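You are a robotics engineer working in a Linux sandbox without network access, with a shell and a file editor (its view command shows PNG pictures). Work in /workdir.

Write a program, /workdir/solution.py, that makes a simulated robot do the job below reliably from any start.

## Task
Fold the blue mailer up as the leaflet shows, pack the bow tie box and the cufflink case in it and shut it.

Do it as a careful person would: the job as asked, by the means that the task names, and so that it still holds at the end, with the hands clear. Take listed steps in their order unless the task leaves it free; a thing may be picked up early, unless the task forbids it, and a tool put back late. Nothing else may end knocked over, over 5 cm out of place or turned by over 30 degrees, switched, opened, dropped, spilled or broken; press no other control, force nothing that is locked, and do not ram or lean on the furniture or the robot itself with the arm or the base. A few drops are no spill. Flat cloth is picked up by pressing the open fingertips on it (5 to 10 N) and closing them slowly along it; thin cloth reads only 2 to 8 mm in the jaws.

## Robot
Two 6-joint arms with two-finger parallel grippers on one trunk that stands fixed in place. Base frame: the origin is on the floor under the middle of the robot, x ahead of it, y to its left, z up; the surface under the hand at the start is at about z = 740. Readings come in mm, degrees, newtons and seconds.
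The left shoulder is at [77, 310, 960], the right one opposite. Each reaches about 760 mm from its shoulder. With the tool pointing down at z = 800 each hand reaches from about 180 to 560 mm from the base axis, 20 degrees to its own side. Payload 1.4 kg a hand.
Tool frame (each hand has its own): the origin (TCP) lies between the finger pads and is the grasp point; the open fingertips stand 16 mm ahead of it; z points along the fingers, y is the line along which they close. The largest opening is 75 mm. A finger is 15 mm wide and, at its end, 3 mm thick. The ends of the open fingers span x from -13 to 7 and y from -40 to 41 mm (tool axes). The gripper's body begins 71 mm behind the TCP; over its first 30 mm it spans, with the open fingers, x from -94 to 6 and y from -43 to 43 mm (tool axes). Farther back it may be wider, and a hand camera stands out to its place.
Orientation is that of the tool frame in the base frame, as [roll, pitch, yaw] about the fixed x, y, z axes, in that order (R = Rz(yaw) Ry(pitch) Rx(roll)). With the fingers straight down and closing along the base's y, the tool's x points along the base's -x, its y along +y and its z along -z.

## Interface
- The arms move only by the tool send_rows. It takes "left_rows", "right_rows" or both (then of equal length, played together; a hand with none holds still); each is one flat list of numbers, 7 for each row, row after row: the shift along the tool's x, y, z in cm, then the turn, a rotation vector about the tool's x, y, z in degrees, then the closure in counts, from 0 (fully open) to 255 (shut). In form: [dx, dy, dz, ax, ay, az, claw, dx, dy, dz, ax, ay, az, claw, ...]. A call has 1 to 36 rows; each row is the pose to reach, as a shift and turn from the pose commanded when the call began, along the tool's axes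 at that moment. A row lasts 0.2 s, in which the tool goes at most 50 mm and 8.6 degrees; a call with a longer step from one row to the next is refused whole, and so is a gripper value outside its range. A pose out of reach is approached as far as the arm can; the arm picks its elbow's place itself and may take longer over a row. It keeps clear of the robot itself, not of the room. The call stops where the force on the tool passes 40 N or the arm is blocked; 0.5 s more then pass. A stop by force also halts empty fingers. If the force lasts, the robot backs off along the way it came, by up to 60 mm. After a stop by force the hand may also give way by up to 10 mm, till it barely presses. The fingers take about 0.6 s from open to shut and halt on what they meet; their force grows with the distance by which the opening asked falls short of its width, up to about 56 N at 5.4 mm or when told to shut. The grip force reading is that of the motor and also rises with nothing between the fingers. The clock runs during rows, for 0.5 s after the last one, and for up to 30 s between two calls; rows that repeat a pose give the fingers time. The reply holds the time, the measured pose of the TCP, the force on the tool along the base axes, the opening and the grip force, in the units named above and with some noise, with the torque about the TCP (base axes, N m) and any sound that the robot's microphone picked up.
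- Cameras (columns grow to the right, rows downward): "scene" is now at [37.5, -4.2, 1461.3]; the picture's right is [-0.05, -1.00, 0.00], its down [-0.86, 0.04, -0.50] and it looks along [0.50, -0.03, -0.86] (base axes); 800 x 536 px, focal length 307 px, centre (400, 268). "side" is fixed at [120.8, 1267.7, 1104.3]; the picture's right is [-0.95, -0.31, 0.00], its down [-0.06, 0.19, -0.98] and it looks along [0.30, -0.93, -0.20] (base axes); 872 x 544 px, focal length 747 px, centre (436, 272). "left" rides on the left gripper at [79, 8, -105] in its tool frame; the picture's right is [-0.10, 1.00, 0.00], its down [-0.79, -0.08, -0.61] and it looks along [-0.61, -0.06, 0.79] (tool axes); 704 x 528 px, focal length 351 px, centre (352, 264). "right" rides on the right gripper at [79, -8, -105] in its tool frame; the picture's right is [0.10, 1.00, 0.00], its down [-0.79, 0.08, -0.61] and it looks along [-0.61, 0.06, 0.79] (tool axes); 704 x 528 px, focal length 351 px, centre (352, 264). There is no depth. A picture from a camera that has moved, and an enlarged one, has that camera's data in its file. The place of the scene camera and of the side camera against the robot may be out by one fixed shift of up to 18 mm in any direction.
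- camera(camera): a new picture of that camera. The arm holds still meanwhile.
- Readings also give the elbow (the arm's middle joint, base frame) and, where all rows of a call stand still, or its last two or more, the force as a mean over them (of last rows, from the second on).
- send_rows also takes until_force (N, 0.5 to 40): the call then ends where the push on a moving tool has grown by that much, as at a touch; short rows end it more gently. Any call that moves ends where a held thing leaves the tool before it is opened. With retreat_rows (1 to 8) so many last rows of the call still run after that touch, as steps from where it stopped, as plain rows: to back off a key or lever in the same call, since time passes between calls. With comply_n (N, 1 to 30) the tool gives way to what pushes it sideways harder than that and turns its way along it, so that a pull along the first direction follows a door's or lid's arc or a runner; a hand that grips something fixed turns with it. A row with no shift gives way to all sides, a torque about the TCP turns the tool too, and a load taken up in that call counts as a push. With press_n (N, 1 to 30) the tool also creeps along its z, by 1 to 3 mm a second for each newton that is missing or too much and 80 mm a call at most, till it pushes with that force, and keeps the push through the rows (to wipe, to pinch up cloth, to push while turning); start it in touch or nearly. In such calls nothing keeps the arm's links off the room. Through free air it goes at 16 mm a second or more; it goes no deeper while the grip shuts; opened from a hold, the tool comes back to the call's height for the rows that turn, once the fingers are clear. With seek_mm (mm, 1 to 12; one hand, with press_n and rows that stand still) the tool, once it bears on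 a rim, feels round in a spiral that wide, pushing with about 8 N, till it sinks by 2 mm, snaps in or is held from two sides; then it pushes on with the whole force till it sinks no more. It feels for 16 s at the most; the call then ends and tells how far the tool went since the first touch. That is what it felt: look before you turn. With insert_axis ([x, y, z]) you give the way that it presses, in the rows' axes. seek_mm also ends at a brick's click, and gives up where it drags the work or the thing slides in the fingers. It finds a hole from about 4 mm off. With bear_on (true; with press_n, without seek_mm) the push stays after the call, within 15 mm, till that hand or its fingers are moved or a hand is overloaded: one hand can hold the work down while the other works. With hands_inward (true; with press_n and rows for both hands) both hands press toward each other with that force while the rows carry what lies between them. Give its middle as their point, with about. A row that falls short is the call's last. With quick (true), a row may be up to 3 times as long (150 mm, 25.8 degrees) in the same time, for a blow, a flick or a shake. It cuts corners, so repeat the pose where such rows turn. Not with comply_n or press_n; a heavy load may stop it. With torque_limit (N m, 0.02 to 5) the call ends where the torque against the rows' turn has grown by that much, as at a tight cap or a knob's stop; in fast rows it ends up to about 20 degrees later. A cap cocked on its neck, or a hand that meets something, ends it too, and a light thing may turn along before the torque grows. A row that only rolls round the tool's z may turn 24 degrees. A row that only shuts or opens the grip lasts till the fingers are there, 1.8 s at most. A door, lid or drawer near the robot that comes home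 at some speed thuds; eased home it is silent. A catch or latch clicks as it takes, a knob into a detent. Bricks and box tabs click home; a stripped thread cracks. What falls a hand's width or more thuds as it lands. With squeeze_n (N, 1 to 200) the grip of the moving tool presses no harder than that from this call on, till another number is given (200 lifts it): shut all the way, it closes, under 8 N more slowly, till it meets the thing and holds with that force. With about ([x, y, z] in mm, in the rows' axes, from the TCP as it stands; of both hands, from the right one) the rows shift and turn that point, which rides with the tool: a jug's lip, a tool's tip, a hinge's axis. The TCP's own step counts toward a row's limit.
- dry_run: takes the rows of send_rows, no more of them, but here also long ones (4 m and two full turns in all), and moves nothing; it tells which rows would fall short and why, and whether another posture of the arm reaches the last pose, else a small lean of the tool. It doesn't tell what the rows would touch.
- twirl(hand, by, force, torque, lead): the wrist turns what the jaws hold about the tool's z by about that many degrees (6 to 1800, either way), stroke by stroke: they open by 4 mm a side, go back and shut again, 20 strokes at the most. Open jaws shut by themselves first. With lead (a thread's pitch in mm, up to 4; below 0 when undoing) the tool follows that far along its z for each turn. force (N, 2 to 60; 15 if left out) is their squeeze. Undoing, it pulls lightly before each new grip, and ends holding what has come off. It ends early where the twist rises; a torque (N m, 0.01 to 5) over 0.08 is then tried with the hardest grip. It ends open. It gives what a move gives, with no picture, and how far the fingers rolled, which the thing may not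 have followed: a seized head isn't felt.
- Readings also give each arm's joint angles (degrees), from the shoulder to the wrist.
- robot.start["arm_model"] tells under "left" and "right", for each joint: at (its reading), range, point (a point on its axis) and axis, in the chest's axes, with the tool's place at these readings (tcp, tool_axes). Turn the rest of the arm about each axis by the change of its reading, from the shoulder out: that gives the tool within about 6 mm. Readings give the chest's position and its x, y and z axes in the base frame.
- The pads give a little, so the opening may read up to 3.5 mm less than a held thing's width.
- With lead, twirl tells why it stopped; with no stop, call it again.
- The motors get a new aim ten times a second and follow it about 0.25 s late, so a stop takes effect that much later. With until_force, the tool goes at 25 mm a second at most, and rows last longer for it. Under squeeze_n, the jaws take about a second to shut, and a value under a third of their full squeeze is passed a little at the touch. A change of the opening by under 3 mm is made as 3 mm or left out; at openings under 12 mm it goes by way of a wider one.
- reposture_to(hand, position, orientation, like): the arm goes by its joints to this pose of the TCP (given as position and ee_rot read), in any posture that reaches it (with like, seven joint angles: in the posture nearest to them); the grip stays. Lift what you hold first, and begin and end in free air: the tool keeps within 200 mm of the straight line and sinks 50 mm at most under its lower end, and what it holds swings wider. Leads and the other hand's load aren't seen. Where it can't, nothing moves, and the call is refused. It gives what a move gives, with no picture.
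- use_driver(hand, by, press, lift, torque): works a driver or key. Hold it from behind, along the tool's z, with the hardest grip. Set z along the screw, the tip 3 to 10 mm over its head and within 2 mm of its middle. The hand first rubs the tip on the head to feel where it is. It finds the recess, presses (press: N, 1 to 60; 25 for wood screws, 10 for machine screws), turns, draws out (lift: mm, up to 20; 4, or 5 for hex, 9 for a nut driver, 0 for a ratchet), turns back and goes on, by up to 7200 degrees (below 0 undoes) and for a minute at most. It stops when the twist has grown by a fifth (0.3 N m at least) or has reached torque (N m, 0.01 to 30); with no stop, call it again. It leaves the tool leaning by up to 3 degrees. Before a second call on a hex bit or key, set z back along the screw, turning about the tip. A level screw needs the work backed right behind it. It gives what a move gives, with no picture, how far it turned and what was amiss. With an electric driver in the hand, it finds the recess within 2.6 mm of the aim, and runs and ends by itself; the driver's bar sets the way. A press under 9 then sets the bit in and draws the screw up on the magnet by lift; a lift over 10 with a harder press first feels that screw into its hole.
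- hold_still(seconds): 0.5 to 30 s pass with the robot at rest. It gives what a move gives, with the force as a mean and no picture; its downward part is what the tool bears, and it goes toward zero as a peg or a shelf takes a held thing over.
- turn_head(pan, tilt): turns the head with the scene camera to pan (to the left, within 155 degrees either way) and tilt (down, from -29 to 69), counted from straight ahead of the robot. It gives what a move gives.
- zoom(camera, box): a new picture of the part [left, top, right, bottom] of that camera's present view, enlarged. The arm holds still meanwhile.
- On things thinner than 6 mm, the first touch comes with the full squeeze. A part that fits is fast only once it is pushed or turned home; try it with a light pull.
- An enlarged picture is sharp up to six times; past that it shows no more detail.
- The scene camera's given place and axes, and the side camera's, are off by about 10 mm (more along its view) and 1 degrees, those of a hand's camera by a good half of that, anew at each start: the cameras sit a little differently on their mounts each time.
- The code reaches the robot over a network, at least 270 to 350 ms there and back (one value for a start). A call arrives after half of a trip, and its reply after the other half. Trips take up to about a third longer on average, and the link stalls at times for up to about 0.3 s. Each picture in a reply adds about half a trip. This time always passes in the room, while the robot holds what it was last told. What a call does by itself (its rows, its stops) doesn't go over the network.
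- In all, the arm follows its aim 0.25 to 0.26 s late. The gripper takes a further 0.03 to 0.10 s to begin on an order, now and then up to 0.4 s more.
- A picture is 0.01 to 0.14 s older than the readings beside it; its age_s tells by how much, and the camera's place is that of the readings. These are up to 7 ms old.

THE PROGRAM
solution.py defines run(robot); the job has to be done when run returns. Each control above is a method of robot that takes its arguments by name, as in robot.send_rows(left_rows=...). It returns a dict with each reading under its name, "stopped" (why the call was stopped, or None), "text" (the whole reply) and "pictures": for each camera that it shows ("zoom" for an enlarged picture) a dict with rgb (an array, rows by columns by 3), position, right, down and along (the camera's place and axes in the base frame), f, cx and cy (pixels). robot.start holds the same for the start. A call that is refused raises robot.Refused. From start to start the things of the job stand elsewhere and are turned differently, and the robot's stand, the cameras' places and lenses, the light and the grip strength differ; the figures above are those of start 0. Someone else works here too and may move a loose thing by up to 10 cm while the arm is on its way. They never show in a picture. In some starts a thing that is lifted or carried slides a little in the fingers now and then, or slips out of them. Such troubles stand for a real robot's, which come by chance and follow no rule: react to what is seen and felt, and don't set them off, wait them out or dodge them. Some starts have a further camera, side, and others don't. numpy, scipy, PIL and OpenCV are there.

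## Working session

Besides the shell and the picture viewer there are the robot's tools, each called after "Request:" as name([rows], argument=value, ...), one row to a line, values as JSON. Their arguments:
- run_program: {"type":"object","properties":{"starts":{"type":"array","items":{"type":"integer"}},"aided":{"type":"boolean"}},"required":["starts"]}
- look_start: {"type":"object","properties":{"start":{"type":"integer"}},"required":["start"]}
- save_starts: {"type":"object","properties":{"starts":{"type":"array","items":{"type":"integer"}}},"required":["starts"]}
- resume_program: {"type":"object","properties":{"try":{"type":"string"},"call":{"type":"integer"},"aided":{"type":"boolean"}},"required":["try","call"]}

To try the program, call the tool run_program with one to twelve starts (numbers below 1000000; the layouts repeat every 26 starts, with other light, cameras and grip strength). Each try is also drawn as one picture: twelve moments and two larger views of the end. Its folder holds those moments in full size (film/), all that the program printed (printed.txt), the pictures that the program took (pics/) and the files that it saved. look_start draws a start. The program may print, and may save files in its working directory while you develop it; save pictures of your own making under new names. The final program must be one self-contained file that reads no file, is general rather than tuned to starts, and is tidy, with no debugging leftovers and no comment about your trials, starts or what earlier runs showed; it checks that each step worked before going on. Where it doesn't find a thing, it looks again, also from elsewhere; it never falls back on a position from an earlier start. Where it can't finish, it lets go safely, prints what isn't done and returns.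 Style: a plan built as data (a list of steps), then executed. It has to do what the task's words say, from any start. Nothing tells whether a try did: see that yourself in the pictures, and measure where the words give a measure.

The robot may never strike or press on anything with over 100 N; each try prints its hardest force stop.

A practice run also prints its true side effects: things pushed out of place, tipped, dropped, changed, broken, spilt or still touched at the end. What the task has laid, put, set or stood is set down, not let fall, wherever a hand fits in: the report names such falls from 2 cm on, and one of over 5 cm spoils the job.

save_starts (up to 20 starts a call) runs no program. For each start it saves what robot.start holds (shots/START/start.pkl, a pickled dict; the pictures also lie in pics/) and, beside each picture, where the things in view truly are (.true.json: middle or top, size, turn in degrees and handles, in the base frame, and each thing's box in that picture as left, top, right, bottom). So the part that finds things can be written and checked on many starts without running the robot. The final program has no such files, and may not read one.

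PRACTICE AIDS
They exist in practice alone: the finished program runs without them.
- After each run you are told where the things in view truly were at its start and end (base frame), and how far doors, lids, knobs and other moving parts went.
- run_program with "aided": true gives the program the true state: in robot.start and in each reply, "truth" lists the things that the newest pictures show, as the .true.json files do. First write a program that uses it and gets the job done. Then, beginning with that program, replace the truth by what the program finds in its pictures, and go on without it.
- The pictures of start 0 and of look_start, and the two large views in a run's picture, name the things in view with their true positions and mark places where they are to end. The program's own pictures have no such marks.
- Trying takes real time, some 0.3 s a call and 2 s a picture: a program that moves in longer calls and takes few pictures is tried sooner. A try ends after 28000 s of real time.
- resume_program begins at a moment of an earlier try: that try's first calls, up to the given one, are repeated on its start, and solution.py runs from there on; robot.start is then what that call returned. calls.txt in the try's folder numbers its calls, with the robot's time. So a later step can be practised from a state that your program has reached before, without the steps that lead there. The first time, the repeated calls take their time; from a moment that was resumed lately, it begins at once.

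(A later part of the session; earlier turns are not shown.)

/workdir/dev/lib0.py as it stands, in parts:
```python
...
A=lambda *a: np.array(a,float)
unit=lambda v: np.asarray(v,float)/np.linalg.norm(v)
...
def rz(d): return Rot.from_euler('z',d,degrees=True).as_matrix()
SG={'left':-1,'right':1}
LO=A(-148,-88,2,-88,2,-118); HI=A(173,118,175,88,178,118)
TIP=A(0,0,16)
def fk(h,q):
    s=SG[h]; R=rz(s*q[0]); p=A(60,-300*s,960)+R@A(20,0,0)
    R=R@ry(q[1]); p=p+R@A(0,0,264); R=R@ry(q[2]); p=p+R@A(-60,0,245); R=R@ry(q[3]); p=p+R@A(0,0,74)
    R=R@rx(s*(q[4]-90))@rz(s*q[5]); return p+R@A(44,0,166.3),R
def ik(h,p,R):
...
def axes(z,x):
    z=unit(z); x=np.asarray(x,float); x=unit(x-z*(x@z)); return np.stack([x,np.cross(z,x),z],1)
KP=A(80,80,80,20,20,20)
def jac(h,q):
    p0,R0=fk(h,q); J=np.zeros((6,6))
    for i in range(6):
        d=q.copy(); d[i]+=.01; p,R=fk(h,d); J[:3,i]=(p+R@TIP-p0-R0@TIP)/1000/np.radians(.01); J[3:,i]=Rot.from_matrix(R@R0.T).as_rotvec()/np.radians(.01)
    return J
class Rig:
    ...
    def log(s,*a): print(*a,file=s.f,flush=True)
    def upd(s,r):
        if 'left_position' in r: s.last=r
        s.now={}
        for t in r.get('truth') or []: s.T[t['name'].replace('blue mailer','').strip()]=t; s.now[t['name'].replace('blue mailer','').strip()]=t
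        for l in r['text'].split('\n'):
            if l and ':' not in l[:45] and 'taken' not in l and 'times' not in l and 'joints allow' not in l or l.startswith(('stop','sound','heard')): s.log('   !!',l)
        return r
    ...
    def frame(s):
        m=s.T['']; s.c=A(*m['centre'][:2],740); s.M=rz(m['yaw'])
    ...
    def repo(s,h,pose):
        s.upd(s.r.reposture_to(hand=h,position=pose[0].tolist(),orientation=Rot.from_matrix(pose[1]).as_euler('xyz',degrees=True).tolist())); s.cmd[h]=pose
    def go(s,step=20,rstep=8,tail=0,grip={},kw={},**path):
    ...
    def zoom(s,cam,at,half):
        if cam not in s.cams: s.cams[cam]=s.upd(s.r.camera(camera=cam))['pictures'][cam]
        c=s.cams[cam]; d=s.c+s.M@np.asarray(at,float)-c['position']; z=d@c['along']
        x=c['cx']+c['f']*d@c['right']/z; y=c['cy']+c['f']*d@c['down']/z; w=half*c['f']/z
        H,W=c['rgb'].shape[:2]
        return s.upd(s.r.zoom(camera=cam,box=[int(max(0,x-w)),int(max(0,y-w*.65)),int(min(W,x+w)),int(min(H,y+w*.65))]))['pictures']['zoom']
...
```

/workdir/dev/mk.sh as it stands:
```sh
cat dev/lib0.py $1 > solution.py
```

View /workdir/view/s.png

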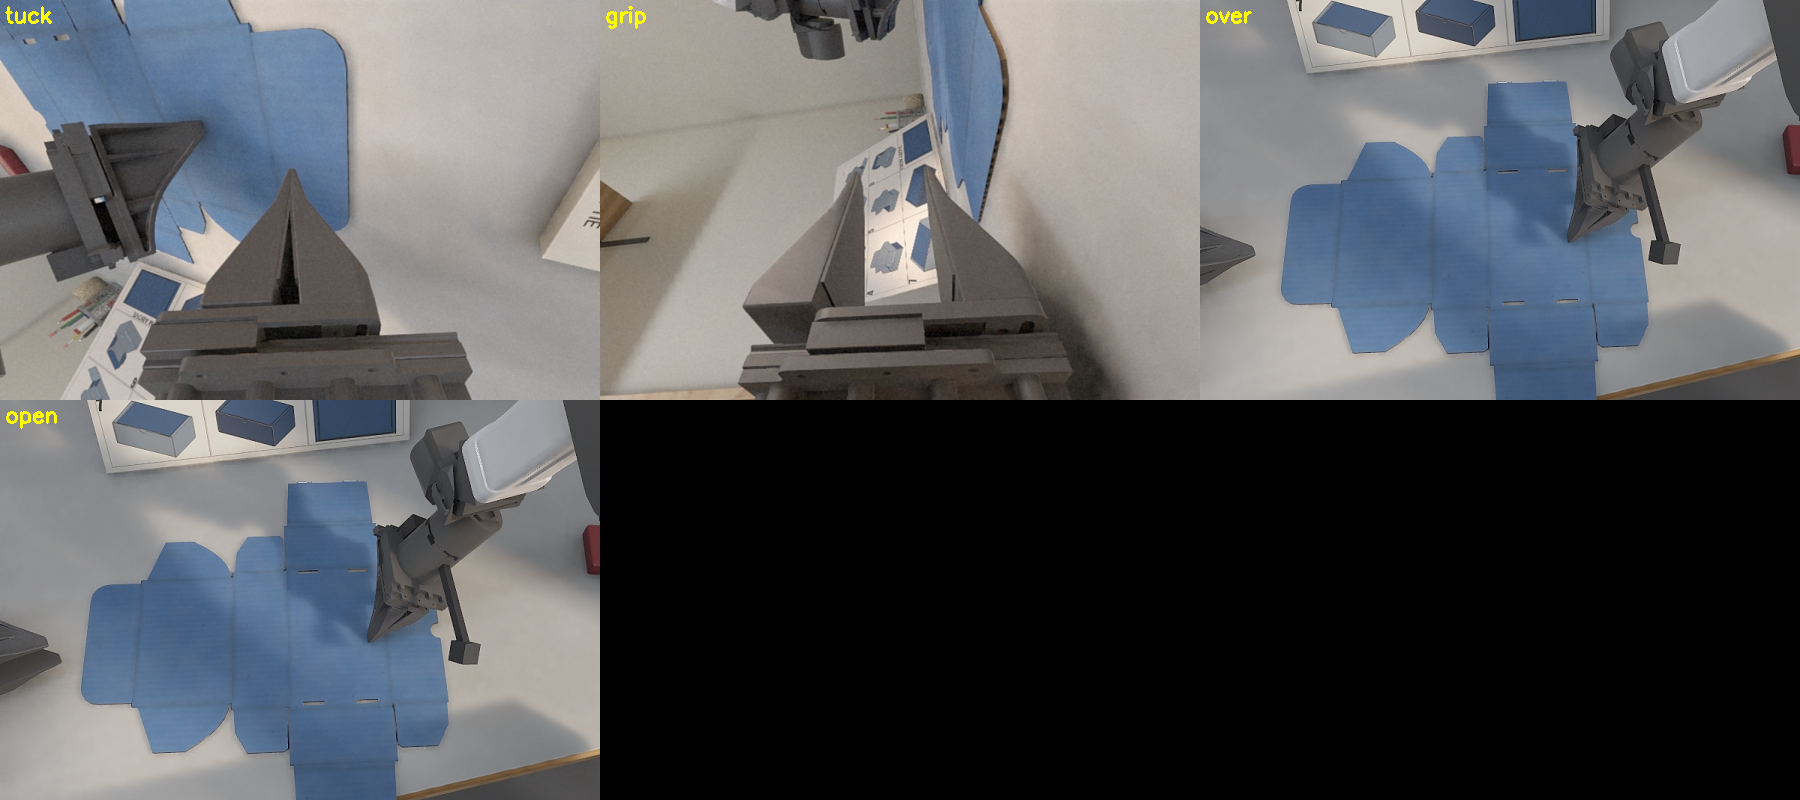

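```bash
cd /workdir && cat > /tmp/a.py <<'E'
exec(open('dev/lib0.py').read())
np.set_printoptions(precision=2)
D=pickle.load(open('runs/012_start1/data.pkl','rb'))
prev={}
for h,cmd,ja,meas,F,Tq,tail in D[:45]:
    q=np.delete(np.array(ja),2); qc=ik(h,*cmd); J=jac(h,q)
    tau=J.T@np.r_[F,Tq]
    dq=q-prev.get(h,q); prev[h]=q
    print(h[0],tail,'err',qc-q,'dq',np.round(dq).astype(int),'tau/kp',np.degrees(tau/KP))
E
python3 /tmp/a.py | cut -c1-170
```

```text
l 3 err [-1.02  9.84  4.56  0.23 -1.58 -0.52] dq [0 0 0 0 0 0] tau/kp [ 1.   -9.12 -4.11  1.74  0.61  0.29]
r 1 err [-0.21  0.6   0.1  -0.46 -0.61 -0.24] dq [0 0 0 0 0 0] tau/kp [ 0.03 -0.28 -0.18  0.24 -0.05  0.02]
r 2 err [ 1.49  0.05 -1.2  -1.63 -4.13  1.21] dq [ 4  5  1 -6 -1  3] tau/kp [-1.19  0.7   1.51  3.47  3.12 -0.86]
r 2 err [ 0.19 -0.63 -0.07 -0.67 -0.94  0.9 ] dq [ 2 -2 -2  2 -3  1] tau/kp [-0.07  0.46  0.43  0.52  0.82 -0.23]
r 1 err [-0.21 -0.9   0.6   0.14  0.59 -0.44] dq [-5 -1  1  3  3 -3] tau/kp [ 0.11 -0.16 -0.8  -2.46 -0.56  0.2 ]
r 1 err [-0.28  0.5   0.11 -0.2  -0.65 -0.42] dq [ -8   0   3  -3 -14  -8] tau/kp [ 0.15  0.02 -0.12 -0.35 -0.21  0.23]
r 2 err [ 1.47  0.07 -0.34 -1.16 -4.29  1.23] dq [ 4  5  1 -6  0  3] tau/kp [-1.17  0.16  0.55  1.29  2.79 -0.77]
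r 2 err [ 1.38 -0.84 -0.85 -0.52 -4.93  1.44] dq [ 0 -2  0  2  0  0] tau/kp [-1.19  0.64  0.55  0.24  3.74 -0.99]
r 1 err [-0.38 -0.7  -0.29  0.2   0.15 -0.72] dq [-4 -1  0  4  0 -3] tau/kp [ 0.14  0.18  0.06 -0.24 -0.16  0.15]
r 1 err [-0.06  0.64 -0.76  0.88  0.25  0.02] dq [17 -2 -6  5 20 17] tau/kp [-0.06  0.15  0.45  1.02  0.27 -0.25]
r 2 err [ 1.41 -0.09 -0.71 -3.49 -3.7   1.07] dq [ 3  5 -2 -3  0  3] tau/kp [-1.12  0.88  2.11  5.22  2.7  -0.87]
r 2 err [ 1.38 -1.18 -0.71 -3.14 -4.04  1.2 ] dq [ 0 -2 -1  3  0  0] tau/kp [-1.05  1.05  1.27  2.2   3.08 -0.65]
r 1 err [-0.16 -0.56  0.04  0.48  0.35 -0.38] dq [-4 -2  2  1  0 -3] tau/kp [ 0.03 -0.1  -0.61 -1.85 -0.15  0.19]
r 1 err [-0.22 -0.5   0.02 -0.1  -0.62 -0.29] dq [ -8  -3   5  -5 -14  -7] tau/kp [-0.06  0.03 -1.09 -3.49  0.39  0.31]
r 2 err [ 1.23  0.28 -1.17 -1.75 -3.85  1.  ] dq [ 4  4  1 -6 -1  3] tau/kp [-1.01  0.51  1.26  2.98  2.54 -0.57]
r 2 err [ 1.33 -1.12 -1.22 -1.57 -4.3   1.26] dq [ 0 -1 -1  3  0  0] tau/kp [-0.91  0.83  0.87  1.1   3.17 -0.73]
r 1 err [-0.02 -0.9   0.32  0.5  -0.02 -0.19] dq [-4 -2  0  3  0 -3] tau/kp [-0.07 -0.14 -0.7  -2.12  0.22  0.06]
r 1 err [-0.23  0.14 -0.13  0.24 -0.72 -0.55] dq [ -8   0   3  -2 -15  -8] tau/kp [ 0.19 -0.29 -0.42 -0.65 -0.72  0.38]
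r 2 err [ 1.41  0.39 -0.43 -0.94 -3.64  0.77] dq [ 4  4  1 -7  0  4] tau/kp [-1.25  0.14  0.61  1.43  2.61 -0.76]
r 2 err [ 1.42 -0.95 -0.72 -0.15 -4.5   1.16] dq [ 0 -2  0  2  0  0] tau/kp [-1.16  0.58  0.37 -0.12  3.71 -0.94]
r 1 err [-0.23 -0.76 -0.53  0.34 -0.32 -0.45] dq [-4 -1  0  5  0 -4] tau/kp [-0.04  0.3   0.13 -0.25  0.71 -0.1 ]
r 1 err [ 0.22 -0.57 -0.   -0.13  0.6  -0.28] dq [ 21  -1  -3   8  34 -53] tau/kp [-0.04 -0.09 -0.76 -2.35 -0.06 -0.17]
r 2 err [ 1.7  -0.33 -1.09 -5.34 -4.55  0.61] dq [ 3  5 -2 -2  0  2] tau/kp [-1.44  1.    2.23  5.32  3.54 -0.11]
r 2 err [ 1.48 -1.58 -1.47 -4.33 -4.59  0.42] dq [ 0 -1 -1  2  0  0] tau/kp [-1.33  1.1   1.42  2.28  3.03 -0.52]
r 1 err [-0.38 -0.57  0.2  -0.03  0.1  -0.48] dq [-3 -3  2  0  0 -3] tau/kp [ 0.19 -0.21 -0.8  -2.37 -0.49 -0.11]
r 1 err [-0.13 -0.76  0.54 -0.73 -0.45  0.33] dq [-14  -3   5  -7 -19  17] tau/kp [-0.01 -0.36 -1.18 -2.98  0.01 -0.06]
r 2 err [ 0.64  0.37 -0.6  -1.48 -2.16  0.49] dq [ 4  4  0 -8 -3  4] tau/kp [-0.71  0.09  0.64  1.93  2.   -0.27]
r 2 err [ 0.25 -0.67 -0.33  0.31 -0.36  0.22] dq [ 1 -2 -1  1 -2  1] tau/kp [-0.24  0.51  0.41  0.18  1.15 -0.39]
r 1 err [-0.43 -0.96  0.54  0.07  0.35 -0.47] dq [-5 -1  1  6  4 -4] tau/kp [ 0.02 -0.03 -0.53 -1.78 -0.09 -0.05]
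r 1 err [-0.5   0.62  0.12 -0.04 -0.79  0.14] dq [-16   7  -1  -2 -20  26] tau/kp [ 0.2  -0.22 -0.21 -0.16 -0.49  0.15]
r 2 err [ 1.71  0.22  0.01 -0.49 -3.7   0.85] dq [ 3  5  1 -8  0  5] tau/kp [-1.88 -0.42 -0.56 -0.9   3.25 -0.69]
r 2 err [ 1.54 -0.97  0.05 -0.1  -4.57  1.31] dq [ 0 -2  0  2  0  0] tau/kp [-1.41  0.44  0.07 -0.7   3.92 -1.14]
```

```bash
cd /workdir && cat > dev/e2.py <<'E'
def run(robot):
    g=Rig(robot); g.frame(); rng=np.random.default_rng(0)
    P=lambda p,z,x:(A(*p)-axes(z,x)@TIP,axes(z,x))
    park={h:P((260,-SG[h]*480,930),(0,0,-1),(-1,0,0)) for h in SG}
    for h in SG: g.repo(h,park[h])
    robot.turn_head(pan=0,tilt=62)
    shots=[]
    def shot(cam,tag):
        r=g.upd(robot.camera(camera=cam)); p=r['pictures'][cam]
        shots.append(dict(cam=cam,tag=tag,pic=p,last={k:v for k,v in g.last.items() if k not in('pictures',)},cmd=dict(g.cmd),truth=r.get('truth'))); return p
    g.cams['scene']=shot('scene','all')
    shots.append(dict(cam='zoom',tag='all',pic=g.zoom('scene',(0,70,0),420)))
    c=g.c+g.M@A(0,40,0)
    for h in SG:
        s=SG[h]
        for i,(d,z,x) in enumerate([((-40,-60*s,160),(0.1,0,-1),(-1,0,0)),((-30,-30*s,60),(0.2,.45*s,-1),(-1,0,0)),((-60,0,60),(0.5,0,-1),(-1,0,0)),((20,-120*s,60),(0,.5*s,-1),(0,-s,0)),((-20,60*s,60),(0.1,.4*s,-1),(1,s,0)),((-80,-60*s,90),(-0.2,0,-1),(-1,s*.5,0))]):
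            p=P(c+A(*d),z,x); q=ik(h,*p)
            if q is None or (q<LO+5).any() or (q>HI-5).any(): g.log('skip',h,i); continue
            g.repo(h,p); g.g[h]=255*(i%2)
            for k in range(3):
                sg=rng.choice([-1,1],6) if k!=1 else -sg
                g.go(**{h:[fk(h,q-sg*2.0),fk(h,q)]},step=15,tail=k==2)
                g.log(h,i,sg,np.round(q-np.delete(g.last[h+'_joint angles'],2),2).tolist())
                if k<2: shot(h,(i,k,sg))
            if i in(1,3): shots.append(dict(cam='zoom',tag=(h,i),pic=g.zoom('scene',g.M.T@(p[0]-g.c),200),last=dict(g.last)))
        g.repo(h,park[h])
    for s_ in shots:
        s_['pic']=dict(s_['pic']); s_['pic']['rgb']=cv2.imencode('.png',s_['pic']['rgb'])[1]
    pickle.dump(shots,open('shots.pkl','wb')); pickle.dump(g.data,open('data.pkl','wb'))
E
sh dev/mk.sh dev/e2.py
```

```text
(no output)
```

Request:
run_program(starts=[1,22,4], aided=true)

```text
start 1: the program ran to its end; ended at 90 s after 71 calls; force stops 0; side effects: none; picture: runs/014_start1/film.png
truly, at the start (base frame, mm): blue mailer middle [417.0, -130.0, 741.0], turned -12.0 degrees; bow tie box middle [495.0, 308.0, 749.0], turned -13.0 degrees; blue mailer inside top [417.0, -126.0, 743.0], turned -12.0 degrees; cufflink case middle [450.0, -498.0, 751.0], turned -16.0 degrees; blue mailer left front ear middle [279.0, -194.0, 741.0], turned to -0.0 degrees (shut 90.0, open 0.0); blue mailer front wall middle [398.0, -220.0, 741.0], turned to 0.0 degrees (shut 90.0, open 0.0); blue mailer left outer wall middle [287.0, -103.0, 741.0], turned to -0.0 degrees (shut 90.0, open 0.0); blue mailer left wall top middle [251.0, -95.0, 741.0], turned to -0.0 degrees (shut 90.0, open 0.0); blue mailer left inner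 wall middle [216.0, -88.0, 741.0], turned to -0.0 degrees (shut 90.0, open 0.0); blue mailer right front ear middle [517.0, -243.0, 741.0], turned to -0.0 degrees (shut 90.0, open 0.0); blue mailer left back ear middle [316.0, -16.0, 741.0], turned to 0.0 degrees (shut 90.0, open 0.0); blue mailer back wall middle [435.0, -39.0, 741.0], turned to -0.0 degrees (shut 90.0, open 0.0); blue mailer right outer wall middle [546.0, -156.0, 741.0], turned to -0.0 degrees (shut 90.0, open 0.0); blue mailer right wall top middle [582.0, -164.0, 741.0], turned to 0.0 degrees (shut 90.0, open 0.0); blue mailer right back ear middle [554.0, -65.0, 741.0], turned to 0.0 degrees (shut 90.0, open 0.0); blue mailer right inner wall middle [617.0, -171.0, 741.0], turned to 0.0 degrees (shut 90.0, open 0.0)
truly, at the end (base frame, mm): blue mailer middle [417.0, -130.0, 741.0], turned -12.0 degrees; bow tie box middle [495.0, 308.0, 749.0], turned -13.0 degrees; blue mailer inside top [417.0, -126.0, 743.0], turned -12.0 degrees; cufflink case middle [450.0, -498.0, 751.0], turned -16.0 degrees; blue mailer left front ear middle [279.0, -194.0, 741.0], turned to -0.0 degrees (shut 90.0, open 0.0); blue mailer front wall middle [398.0, -220.0, 741.0], turned to 0.0 degrees (shut 90.0, open 0.0); blue mailer right front ear middle [517.0, -243.0, 741.0], turned to -0.0 degrees (shut 90.0, open 0.0); blue mailer left outer wall middle [287.0, -103.0, 741.0], turned to -0.0 degrees (shut 90.0, open 0.0); blue mailer left wall top middle [251.0, -95.0, 741.0], turned to -0.0 degrees (shut 90.0, open 0.0); blue mailer left inner wall middle [216.0, -88.0, 741.0], turned to -0.0 degrees (shut 90.0, open 0.0); blue mailer tuck flap middle [471.0, 135.0, 741.0], turned to -0.0 degrees (shut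 90.0, open 0.0)
truly, parts that move: blue mailer left front ear turns from 90 (shut) to 0 (open) degrees: -0 at the start, -0 to -0 on the way, -0 at the end; blue mailer front wall turns from 90 (shut) to 0 (open) degrees: 0 at the start, 0 to 0 on the way, 0 at the end; blue mailer left outer wall turns from 90 (shut) to 0 (open) degrees: -0 at the start, -0 to -0 on the way, -0 at the end; blue mailer left wall top turns from 90 (shut) to 0 (open) degrees: -0 at the start, -0 to -0 on the way, -0 at the end; blue mailer left inner wall turns from 90 (shut) to 0 (open) degrees: -0 at the start, -0 to -0 on the way, -0 at the end; blue mailer right front ear turns from 90 (shut) to 0 (open) degrees: -0 at the start, -0 to -0 on the way, -0 at the end; blue mailer left back ear turns from 90 (shut) to 0 (open) degrees: 0 at the start, 0 to 0 on the way, 0 at the end; blue mailer back wall turns from 90 (shut) to 0 (open) degrees: -0 at the start, -0 to -0 on the way, -0 at the end

start 22: the program ran to its end; ended at 88 s after 65 calls; force stops 0; side effects: none; picture: runs/014_start22/film.png
truly, at the start (base frame, mm): blue mailer middle [433.0, -52.0, 741.0], turned -89.0 degrees; bow tie box middle [623.0, 231.0, 749.0], turned 66.0 degrees; blue mailer inside top [437.0, -52.0, 743.0], turned -89.0 degrees; cufflink case middle [551.0, -270.0, 751.0], turned 177.0 degrees; blue mailer right inner wall middle [435.0, -257.0, 741.0], turned to 0.0 degrees (shut 90.0, open 0.0); blue mailer right wall top middle [434.0, -221.0, 741.0], turned to 0.0 degrees (shut 90.0, open 0.0); blue mailer left inner wall middle [431.0, 153.0, 741.0], turned to 0.0 degrees (shut 90.0, open 0.0); blue mailer right front ear middle [343.0, -174.0,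 741.0], turned to -0.0 degrees (shut 90.0, open 0.0); blue mailer right outer wall middle [434.0, -184.0, 741.0], turned to -0.0 degrees (shut 90.0, open 0.0); blue mailer left wall top middle [431.0, 117.0, 741.0], turned to 0.0 degrees (shut 90.0, open 0.0)
truly, at the end (base frame, mm): blue mailer middle [433.0, -52.0, 741.0], turned -89.0 degrees; bow tie box middle [623.0, 231.0, 749.0], turned 66.0 degrees; blue mailer inside top [437.0, -52.0, 743.0], turned -89.0 degrees; cufflink case middle [551.0, -270.0, 751.0], turned 177.0 degrees; blue mailer right inner wall middle [435.0, -257.0, 741.0], turned to 0.0 degrees (shut 90.0, open 0.0); blue mailer right wall top middle [434.0, -221.0, 741.0], turned to 0.0 degrees (shut 90.0, open 0.0); blue mailer right front ear middle [343.0, -174.0, 741.0], turned to -0.0 degrees (shut 90.0, open 0.0); blue mailer right outer wall middle [434.0, -184.0, 741.0], turned to -0.0 degrees (shut 90.0, open 0.0); blue mailer left inner wall middle [431.0, 153.0, 741.0], turned to 0.0 degrees (shut 90.0, open 0.0); blue mailer left wall top middle [431.0, 117.0, 741.0], turned to 0.0 degrees (shut 90.0, open 0.0); blue mailer right back ear middle [525.0, -172.0, 741.0], turned to 0.0 degrees (shut 90.0, open 0.0)
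truly, parts that move: blue mailer right inner wall turns from 90 (shut) to 0 (open) degrees: 0 at the start, 0 to 0 on the way, 0 at the end; blue mailer right wall top turns from 90 (shut) to 0 (open) degrees: 0 at the start, 0 to 0 on the way, 0 at the end; blue mailer left inner wall turns from 90 (shut) to 0 (open) degrees: 0 at the start, 0 to 0 on the way, 0 at the end; blue mailer right front ear turns from 90 (shut) to 0 (open) degrees: -0 at the start, -0 to -0 on the way, -0 at the end; blue mailer right outer wall turns from 90 (shut) to 0 (open) degrees: -0 at the start, -0 to -0 on the way, -0 at the end; blue mailer left wall top turns from 90 (shut) to 0 (open) degrees: 0 at the start, 0 to 0 on the way, 0 at the end; blue mailer left outer wall turns from 90 (shut) to 0 (open) degrees: -0 at the start, -0 to -0 on the way, -0 at the end; blue mailer back wall turns from 90 (shut) to 0 (open) degrees: -0 at the start, -0 to -0 on the way, -0 at the end

start 4: the program ran to its end; ended at 89 s after 71 calls; force stops 0; side effects: none; picture: runs/014_start4/film.png
truly, at the start (base frame, mm): blue mailer middle [447.0, 2.0, 741.0], turned 38.0 degrees; bow tie box middle [533.0, 450.0, 749.0], turned 56.0 degrees; blue mailer inside top [444.0, 5.0, 743.0], turned 38.0 degrees; cufflink case middle [506.0, -296.0, 751.0], turned 116.0 degrees; blue mailer tuck flap middle [282.0, 217.0, 741.0], turned to -0.0 degrees (shut 90.0, open 0.0); blue mailer right lid wing middle [423.0, 216.0, 741.0], turned to 0.0 degrees (shut 90.0, open 0.0); blue mailer left front ear middle [406.0, -144.0, 741.0], turned to -0.0 degrees (shut 90.0, open 0.0); blue mailer left inner wall middle [284.0, -123.0, 741.0], turned to -0.0 degrees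 (shut 90.0, open 0.0); blue mailer lid middle [335.0, 148.0, 741.0], turned to -0.0 degrees (shut 90.0, open 0.0)
truly, at the end (base frame, mm): blue mailer middle [447.0, 2.0, 741.0], turned 38.0 degrees; bow tie box middle [533.0, 450.0, 749.0], turned 56.0 degrees; blue mailer inside top [444.0, 5.0, 743.0], turned 38.0 degrees; cufflink case middle [506.0, -296.0, 751.0], turned 116.0 degrees; blue mailer tuck flap middle [282.0, 217.0, 741.0], turned to -0.0 degrees (shut 90.0, open 0.0); blue mailer right lid wing middle [423.0, 216.0, 741.0], turned to 0.0 degrees (shut 90.0, open 0.0); blue mailer lid middle [335.0, 148.0, 741.0], turned to -0.0 degrees (shut 90.0, open 0.0); blue mailer left inner wall middle [284.0, -123.0, 741.0], turned to -0.0 degrees (shut 90.0, open 0.0); blue mailer left front ear middle [406.0, -144.0, 741.0], turned to -0.0 degrees (shut 90.0, open 0.0); blue mailer left wall top middle [313.0, -101.0, 741.0], turned to -0.0 degrees (shut 90.0, open 0.0); blue mailer right back ear middle [487.0, 148.0, 741.0], turned to 0.0 degrees (shut 90.0, open 0.0); blue mailer left lid wing middle [246.0, 80.0, 741.0], turned to -0.0 degrees (shut 90.0, open 0.0)
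truly, parts that move: blue mailer tuck flap turns from 90 (shut) to 0 (open) degrees: -0 at the start, -0 to -0 on the way, -0 at the end; blue mailer right lid wing turns from 90 (shut) to 0 (open) degrees: 0 at the start, 0 to 0 on the way, 0 at the end; blue mailer left front ear turns from 90 (shut) to 0 (open) degrees: -0 at the start, -0 to -0 on the way, -0 at the end; blue mailer left inner wall turns from 90 (shut) to 0 (open) degrees: -0 at the start, -0 to -0 on the way, -0 at the end; blue mailer lid turns from 90 (shut) to 0 (open) degrees: -0 at the start, -0 to -0 on the way, -0 at the end; blue mailer left wall top turns from 90 (shut) to 0 (open) degrees: -0 at the start, -0 to -0 on the way, -0 at the end; blue mailer back wall turns from 90 (shut) to 0 (open) degrees: -0 at the start, -0 to -0 on the way, -0 at the end; blue mailer left back ear turns from 90 (shut) to 0 (open) degrees: 0 at the start, 0 to 0 on the way, 0 at the end
```

```bash
cd /workdir; for d in $(ls -d runs/* | tail -3); do echo $d; tail -1 $d/calls.txt; ls $d; head -20 $d/log.txt; done
```

```text
runs/014_start1
71 90.3 s reposture_to
calls.txt
data.pkl
film
film.png
log.txt
pics
printed.txt
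shots.pkl
solution.py
left 0 [ 1  1  1 -1 -1 -1] [0.21, 0.85, 0.57, -0.28, -0.59, -0.53]
left 0 [-1 -1 -1  1  1  1] [-0.29, -0.85, -0.13, 0.02, 0.21, 0.57]
left 0 [-1 -1 -1  1  1  1] [-0.39, -0.65, -0.73, 0.52, 0.41, 0.37]
left 1 [1 1 1 1 1 1] [0.39, 0.51, 0.18, 0.36, 0.57, 0.63]
left 1 [-1 -1 -1 -1 -1 -1] [-0.11, -0.89, -0.32, -0.74, -0.53, -0.47]
left 1 [ 1  1 -1  1  1 -1] [0.29, 0.71, -0.82, 0.36, 0.27, -0.37]
left 2 [-1  1  1 -1  1  1] [-0.15, 0.65, 0.24, -0.1, 0.58, 0.63]
left 2 [ 1 -1 -1  1 -1 -1] [0.05, -0.55, -0.96, 0.5, -0.42, -0.57]
left 2 [ 1 -1 -1  1 -1  1] [0.25, -0.75, -0.36, 0.2, -0.22, 0.53]
left 3 [-1 -1 -1 -1 -1 -1] [-0.21, -1.01, -0.81, -0.19, -0.42, -0.63]
left 3 [1 1 1 1 1 1] [0.39, 0.69, 0.09, 0.41, 0.58, 0.37]
left 3 [-1 -1 -1  1  1  1] [-0.11, -0.71, -0.31, 0.11, 0.58, 0.67]
skip left 4
left 5 [-1  1  1 -1 -1  1] [-0.25, 0.49, -0.12, 0.13, -0.37, 0.31]
left 5 [ 1 -1 -1  1  1 -1] [0.25, -0.41, -0.02, -0.07, 0.43, -0.59]
left 5 [ 1  1 -1  1  1  1] [0.25, 0.09, -1.02, 0.63, 0.33, 0.21]
right 0 [ 1  1  1 -1  1 -1] [0.02, 0.95, 0.38, -0.39, 0.23, -0.68]
right 0 [-1 -1 -1  1 -1  1] [-0.18, -0.95, -0.62, 0.31, -0.27, 0.42]
right 0 [ 1  1  1  1 -1 -1] [0.22, 0.75, 0.38, 0.51, -0.57, -0.58]
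right 1 [-1 -1  1  1 -1  1] [-0.53, -0.95, 0.69, 0.35, -0.55, 0.29]
runs/014_start22
65 88.0 s reposture_to
calls.txt
data.pkl
film
film.png
log.txt
pics
printed.txt
shots.pkl
solution.py
skip left 0
left 1 [ 1  1  1 -1 -1 -1] [0.15, 0.8, 0.07, -0.04, -0.47, -0.4]
left 1 [-1 -1 -1  1  1  1] [-0.25, -0.6, -0.73, 0.26, 0.33, 0.4]
left 1 [-1 -1 -1  1  1  1] [-0.25, -0.7, -0.63, 0.06, 0.23, 0.3]
left 2 [1 1 1 1 1 1] [0.2, 0.39, 0.4, 0.38, 0.67, 0.41]
left 2 [-1 -1 -1 -1 -1 -1] [-0.1, -0.71, -0.3, -0.62, -0.23, -0.29]
left 2 [ 1  1 -1  1  1 -1] [0.3, -0.01, -0.8, 0.38, 0.37, -0.39]
left 3 [-1  1  1 -1  1  1] [-0.2, 0.72, 0.67, -0.4, 0.41, 0.43]
left 3 [ 1 -1 -1  1 -1 -1] [0.3, -0.88, -0.13, -0.1, -0.49, -0.27]
left 3 [ 1 -1 -1  1 -1  1] [0.2, -0.78, -0.93, 0.4, -0.69, 0.43]
skip left 4
left 5 [-1 -1 -1 -1 -1 -1] [-0.22, -0.53, -0.67, -0.26, -0.24, -0.42]
left 5 [1 1 1 1 1 1] [0.18, 0.47, 0.73, 0.24, 0.16, 0.48]
left 5 [-1 -1 -1  1  1  1] [-0.22, -0.63, -0.37, 0.24, 0.26, 0.28]
right 0 [-1  1  1 -1 -1  1] [-0.27, 0.73, 0.02, -0.01, -0.26, 0.42]
right 0 [ 1 -1 -1  1  1 -1] [0.33, -0.67, -1.18, 0.69, 0.44, -0.28]
right 0 [ 1  1 -1  1  1  1] [0.33, 0.43, -1.08, 0.59, 0.24, 0.52]
right 1 [ 1  1  1 -1  1 -1] [0.12, 0.6, 0.57, -0.28, 0.3, -0.45]
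right 1 [-1 -1 -1  1 -1  1] [-0.38, -1.0, -0.83, 0.32, -0.5, 0.65]
right 1 [ 1  1  1  1 -1 -1] [0.32, 0.6, 0.27, 0.52, -0.5, -0.55]
runs/014_start4
71 89.0 s reposture_to
calls.txt
data.pkl
film
film.png
log.txt
pics
printed.txt
shots.pkl
solution.py
left 0 [ 1  1  1 -1 -1 -1] [0.28, 0.71, 0.69, -0.62, -0.29, -0.64]
left 0 [-1 -1 -1  1  1  1] [-0.22, -0.79, -0.91, 0.48, 0.41, 0.66]
left 0 [-1 -1 -1  1  1  1] [-0.62, -0.99, -0.21, 0.18, 0.11, 0.26]
left 1 [1 1 1 1 1 1] [0.36, 0.71, 0.5, 0.22, 0.43, 0.54]
left 1 [-1 -1 -1 -1 -1 -1] [-0.14, -1.09, -0.5, -0.68, -0.57, -0.36]
left 1 [ 1  1 -1  1  1 -1] [0.66, 0.51, -0.6, 0.12, 0.33, -0.16]
left 2 [-1  1  1 -1  1  1] [-0.52, 0.43, 0.75, -0.44, 0.06, 0.19]
left 2 [ 1 -1 -1  1 -1 -1] [0.18, -0.97, -0.75, 0.16, -0.64, -0.51]
left 2 [ 1 -1 -1  1 -1  1] [0.28, -0.87, -0.25, -0.24, -0.34, 0.49]
left 3 [-1 -1 -1 -1 -1 -1] [-0.34, -1.04, -0.51, -0.54, -0.66, -0.74]
left 3 [1 1 1 1 1 1] [0.46, 0.96, 0.59, 0.06, 0.54, 0.76]
left 3 [-1 -1 -1  1  1  1] [-0.24, -0.74, -1.01, 0.46, 0.44, 0.26]
skip left 4
left 5 [-1  1  1 -1 -1  1] [-0.39, 0.64, 0.01, 0.0, -0.41, 0.27]
left 5 [ 1 -1 -1  1  1 -1] [0.31, -0.76, -0.89, 0.7, 0.29, -0.33]
left 5 [ 1  1 -1  1  1  1] [0.31, 0.34, -1.09, 0.7, 0.09, 0.27]
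right 0 [ 1  1  1 -1  1 -1] [0.47, 0.8, -0.39, 0.4, 0.33, -0.37]
right 0 [-1 -1 -1  1 -1  1] [-0.33, -0.9, -0.99, 0.5, -0.37, 0.43]
right 0 [ 1  1  1  1 -1 -1] [0.37, 0.7, 0.61, -0.1, -0.27, -0.17]
right 1 [-1 -1  1  1 -1  1] [-0.24, -1.17, 0.72, 0.41, -0.46, 0.44]
```

```bash
cd /workdir
cat > /tmp/a.py <<'E'
import pickle,cv2,numpy as np
ims=[]
for st in (1,22,4):
    S=pickle.load(open(f'runs/014_start{st}/shots.pkl','rb'))
    print([(s['cam'],s['tag'][:2]) for s in S][:9],{k:v for k,v in S[2]['pic'].items() if k!='rgb'})
    for i in (1,4,6,7):
        ims.append(cv2.resize(cv2.imdecode(S[i]['pic']['rgb'],1)[:,:,::-1],(480,340),interpolation=cv2.INTER_AREA))
cv2.imwrite('view/a.png',np.vstack([np.hstack(ims[i:i+4]) for i in range(0,12,4)]))
E
python3 /tmp/a.py
```

```text
[('scene', 'al'), ('zoom', 'al'), ('left', (0, 0)), ('left', (0, 1)), ('left', (1, 0)), ('left', (1, 1)), ('zoom', ('left', 1)), ('left', (2, 0)), ('left', (2, 1))] {'position': array([ 295.5,  -22.7, 1018.4]), 'right': array([0.0807, 0.9967, 0.0048]), 'down': array([ 0.7084, -0.0607,  0.7032]), 'along': array([ 0.7012, -0.0533, -0.711 ]), 'f': 351.3, 'cx': 352.0, 'cy': 264.0, 'age_s': 0.024}
[('scene', 'al'), ('zoom', 'al'), ('left', (1, 0)), ('left', (1, 1)), ('zoom', ('left', 1)), ('left', (2, 0)), ('left', (2, 1)), ('left', (3, 0)), ('left', (3, 1))] {'position': array([345.3,  28.4, 897.1]), 'right': array([ 0.0905,  0.9149, -0.3934]), 'down': array([0.6524, 0.244 , 0.7176]), 'along': array([ 0.7525, -0.3216, -0.5748]), 'f': 351.3, 'cx': 352.0, 'cy': 264.0, 'age_s': 0.05}
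[('scene', 'al'), ('zoom', 'al'), ('left', (0, 0)), ('left', (0, 1)), ('left', (1, 0)), ('left', (1, 1)), ('zoom', ('left', 1)), ('left', (2, 0)), ('left', (2, 1))] {'position': array([ 292.7,  101. , 1017.1]), 'right': array([0.0812, 0.9967, 0.0088]), 'down': array([ 0.7129, -0.0643,  0.6983]), 'along': array([ 0.6965, -0.0504, -0.7158]), 'f': 351.3, 'cx': 352.0, 'cy': 264.0, 'age_s': 0.047}
```

View /workdir/view/a.png

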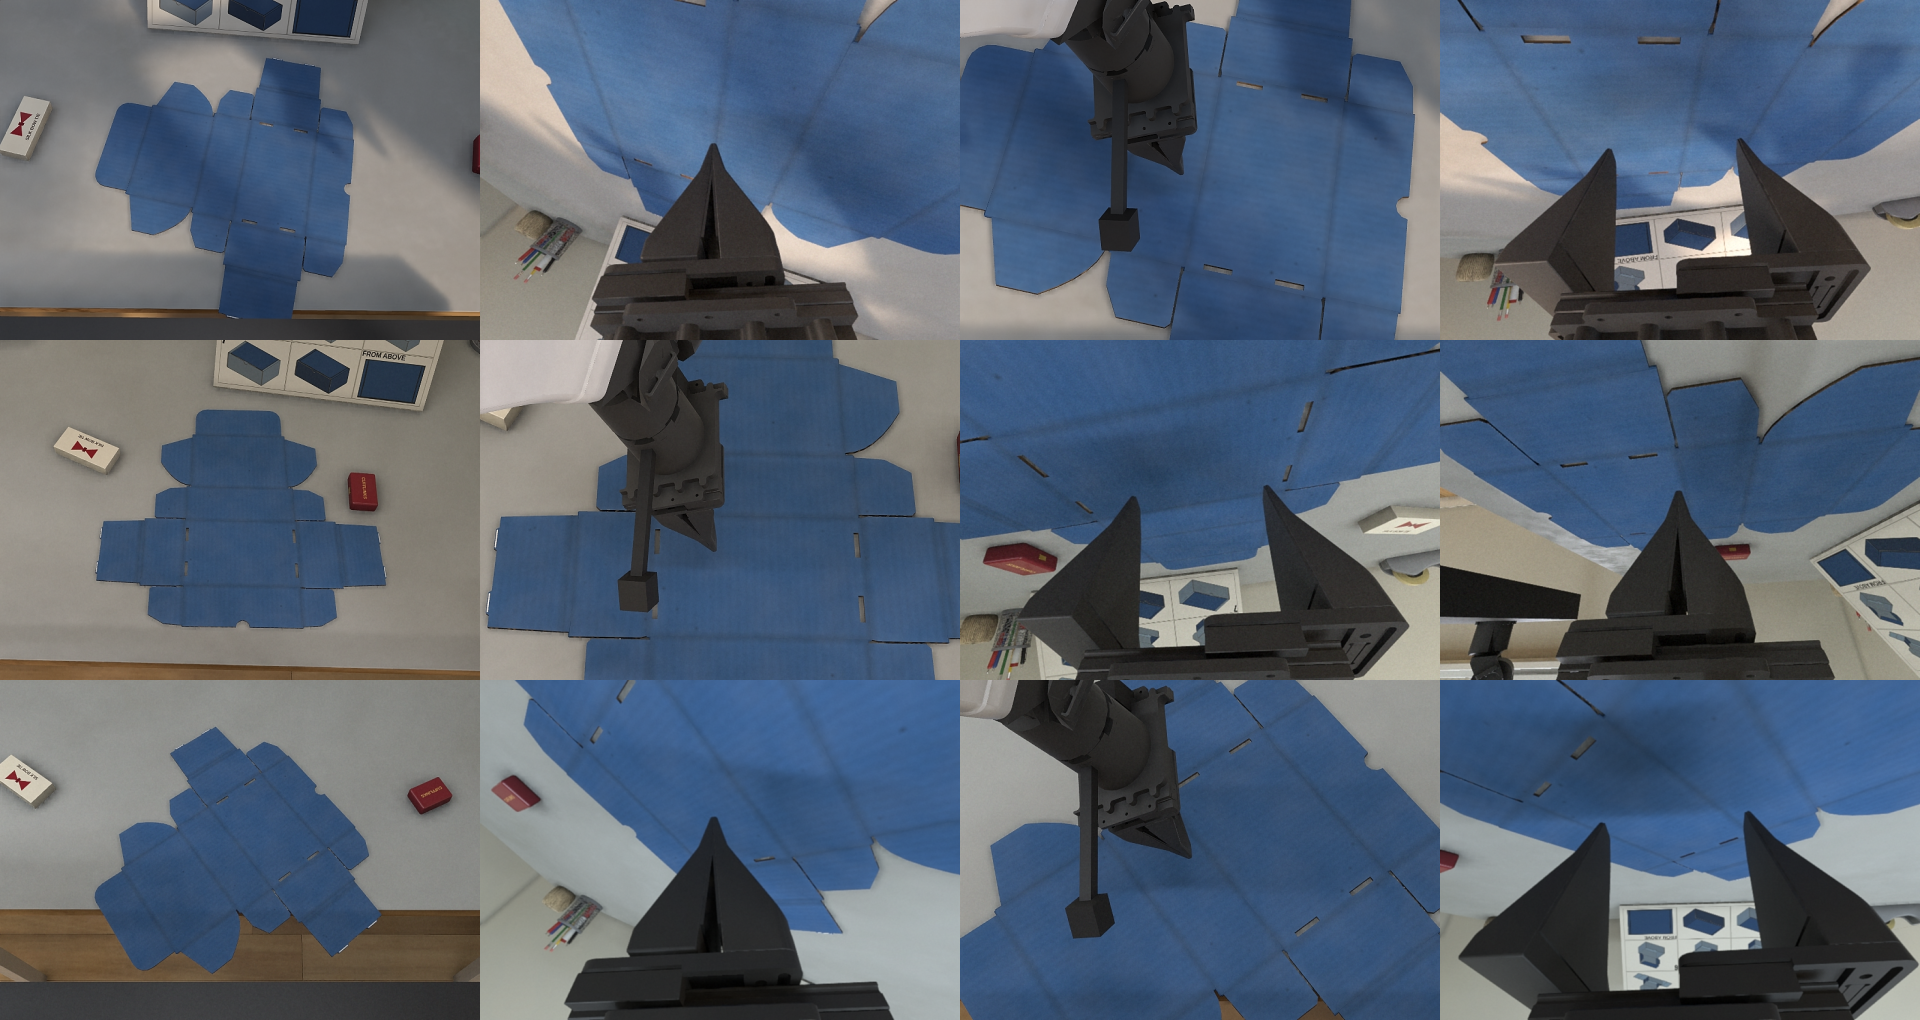

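```bash
cd /workdir && cat > dev/rect.py <<'E'
# rectify scene zooms into the mailer frame to refine the outline
exec(open('dev/lib0.py').read())
from scipy.optimize import least_squares
from scipy.ndimage import map_coordinates
HALF=[(0,-126),(95,-126),(95,-124),(124.5,-122),(149,-108),(149,-67),(144,-61),(110,-61),(110,-60.5),(165.3,-60.5),(165.3,-56),(172,-56),(236,-53),(236,53),(172,56),(165.3,56),(165.3,60.5),(110,60.5),(110,61),(144,61),(149,67),(149,108),(124.5,122),(95,124),(87,129),(104,133.5),(117,142),(127,153),(144,178),(144,213.5),(87,234),(87,240.6),(82,240.6),(82,281),(76,296),(62,301.5),(0,301.5)]
OUT=np.array(HALF+[(-u,v) for u,v in HALF[::-1]],float)
def samples(step=4):
    P=[];N=[]
    for a,b in zip(OUT,np.roll(OUT,-1,0)):
        L=np.linalg.norm(b-a); n=int(L/step)
        for i in range(n):
            p=a+(b-a)*(i+.5)/n
            if abs(abs(p[1])-61)<1 and abs(p[0])<147 or (abs(p[0])<13 and p[1]<0) or (abs(p[0])<100 and 120<p[1]<135): continue
            P.append(p); N.append(A((b-a)[1],-(b-a)[0])/L)
    return np.c_[np.array(P),np.full(len(P),3)],np.c_[np.array(N),np.zeros(len(P))]
def blue(rgb):
    f=cv2.GaussianBlur(rgb.astype(np.float32),(0,0),.8); return (f[...,2]-f[...,0])/(f.sum(2)+30)
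def proj(pic,C,Rc,X):
    d=(X-C)@Rc; z=np.maximum(d[:,2],1); return np.c_[pic['cx']+pic['f']*d[:,0]/z,pic['cy']+pic['f']*d[:,1]/z]-.5,d[:,2]
def fit(pic,C,Rc,rng=(40,25,15,8,5,4,4),pivot=None,prior=(20,4)):
    B=blue(pic['rgb']); P,N=samples(); H,W=B.shape; x=np.zeros(6); pivot=C if pivot is None else pivot
    def cam(x):
        D=Rot.from_rotvec(x[3:],degrees=True).as_matrix(); return pivot+D@(C-pivot)+x[:3],D@Rc
    for r in rng:
        p,z=proj(pic,*cam(x),P); t=proj(pic,*cam(x),P+np.cross([0,0,1],N))[0]-p; n=np.c_[t[:,1],-t[:,0]]; n/=np.linalg.norm(n,axis=1)[:,None]+1e-9
        n*=np.sign(((proj(pic,*cam(x),P+N)[0]-p)*n).sum(1))[:,None]
        ok=(z>20)&(p[:,0]>3)&(p[:,0]<W-3)&(p[:,1]>3)&(p[:,1]<H-3)
        s=np.arange(-r,r+.1,.5); Q=p[:,None]+s[None,:,None]*n[:,None]
        v=map_coordinates(B,[Q[...,1],Q[...,0]],order=1,mode='nearest'); gd=v[:,:-4]-v[:,4:]
        k=(gd*np.exp(-(s[2:-2]/r)**2*.7)).argmax(1); I=np.arange(len(k)); ok&=gd[I,k]>.05
        kk=np.clip(k,1,gd.shape[1]-2); a,b,c=gd[I,kk-1],gd[I,kk],gd[I,kk+1]; off=s[2:-2][kk]+.5*np.clip(.5*(a-c)/np.minimum(a-2*b+c,-1e-6),-1,1)
        q=p+off[:,None]*n
        f=lambda x:((proj(pic,*cam(x),P[ok])[0]-q[ok])*n[ok]).sum(1)
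        x=least_squares(lambda x:np.r_[f(x),x[:3]/prior[0],x[3:]/prior[1]],x,loss='cauchy',f_scale=max(r/5,.7)).x
    e=f(x); return cam(x),ok,e,P,N
def frame(truth):
    m=[t for t in truth if t['name']=='blue mailer'][0]
    ax=[t['axis'] for t in truth if 'axis' in t]; y=m['yaw']
    ys=[(np.degrees(np.arctan2(a[1],a[0]))-y+45)%90-45 for a in ax]
    return A(*m['centre'][:2],740),rz(y+(np.mean(ys) if ys else 0))
def load(st):
    S=pickle.load(open(f'runs/014_start{st}/shots.pkl','rb'))
    for s in S: s['pic']['rgb']=cv2.imdecode(s['pic']['rgb'],1)
    return S
def incam(pic,c,M): return M.T@(pic['position']-c),M.T@np.stack([unit(pic[k]) for k in('right','down','along')],1)
if __name__=='__main__':
    acc=0
    for st in (1,22,4):
        S=load(st); c,M=frame(S[0]['truth']); pic=S[1]['pic']; C,Rc=incam(pic,c,M)
        (C2,R2),ok,e,P,N=fit(pic,C,Rc,prior=(10,1))
        print(st,M@(C2-C),M@Rot.from_matrix(R2@Rc.T).as_rotvec(degrees=True),ok.sum(),np.median(abs(e)))
        U,V=np.meshgrid(np.arange(-250,250,1/3),np.arange(310,-135,-1/3)); p,_=proj(pic,C2,R2,np.c_[U.ravel(),V.ravel(),np.full(U.size,3)])
        im=cv2.remap(pic['rgb'],*[p[:,i].reshape(U.shape).astype(np.float32) for i in(0,1)],cv2.INTER_CUBIC).astype(float); acc=acc+im+im[:,::-1]
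    im=np.clip(acc/6*1.7,0,255).astype(np.uint8)[:,:,::-1].copy()
    cv2.polylines(im,[np.round(np.c_[(OUT[:,0]+250)*3,(310-OUT[:,1])*3]*8).astype(np.int32)],True,(0,255,255),1,cv2.LINE_AA,3)
    cv2.imwrite('view/a.png',im[:,700:])
E
python3 dev/rect.py
```

```text
1 [12.3 -3.1 -7.7] [-0.7  1.   0.4] 406 0.18754038269155532
22 [3.9 4.9 2.6] [-1.2 -0.2  0.9] 420 0.16103200293385184
4 [ -3.7   6.1 -12.3] [-1.3 -0.7 -0.1] 420 0.229591711759977
```

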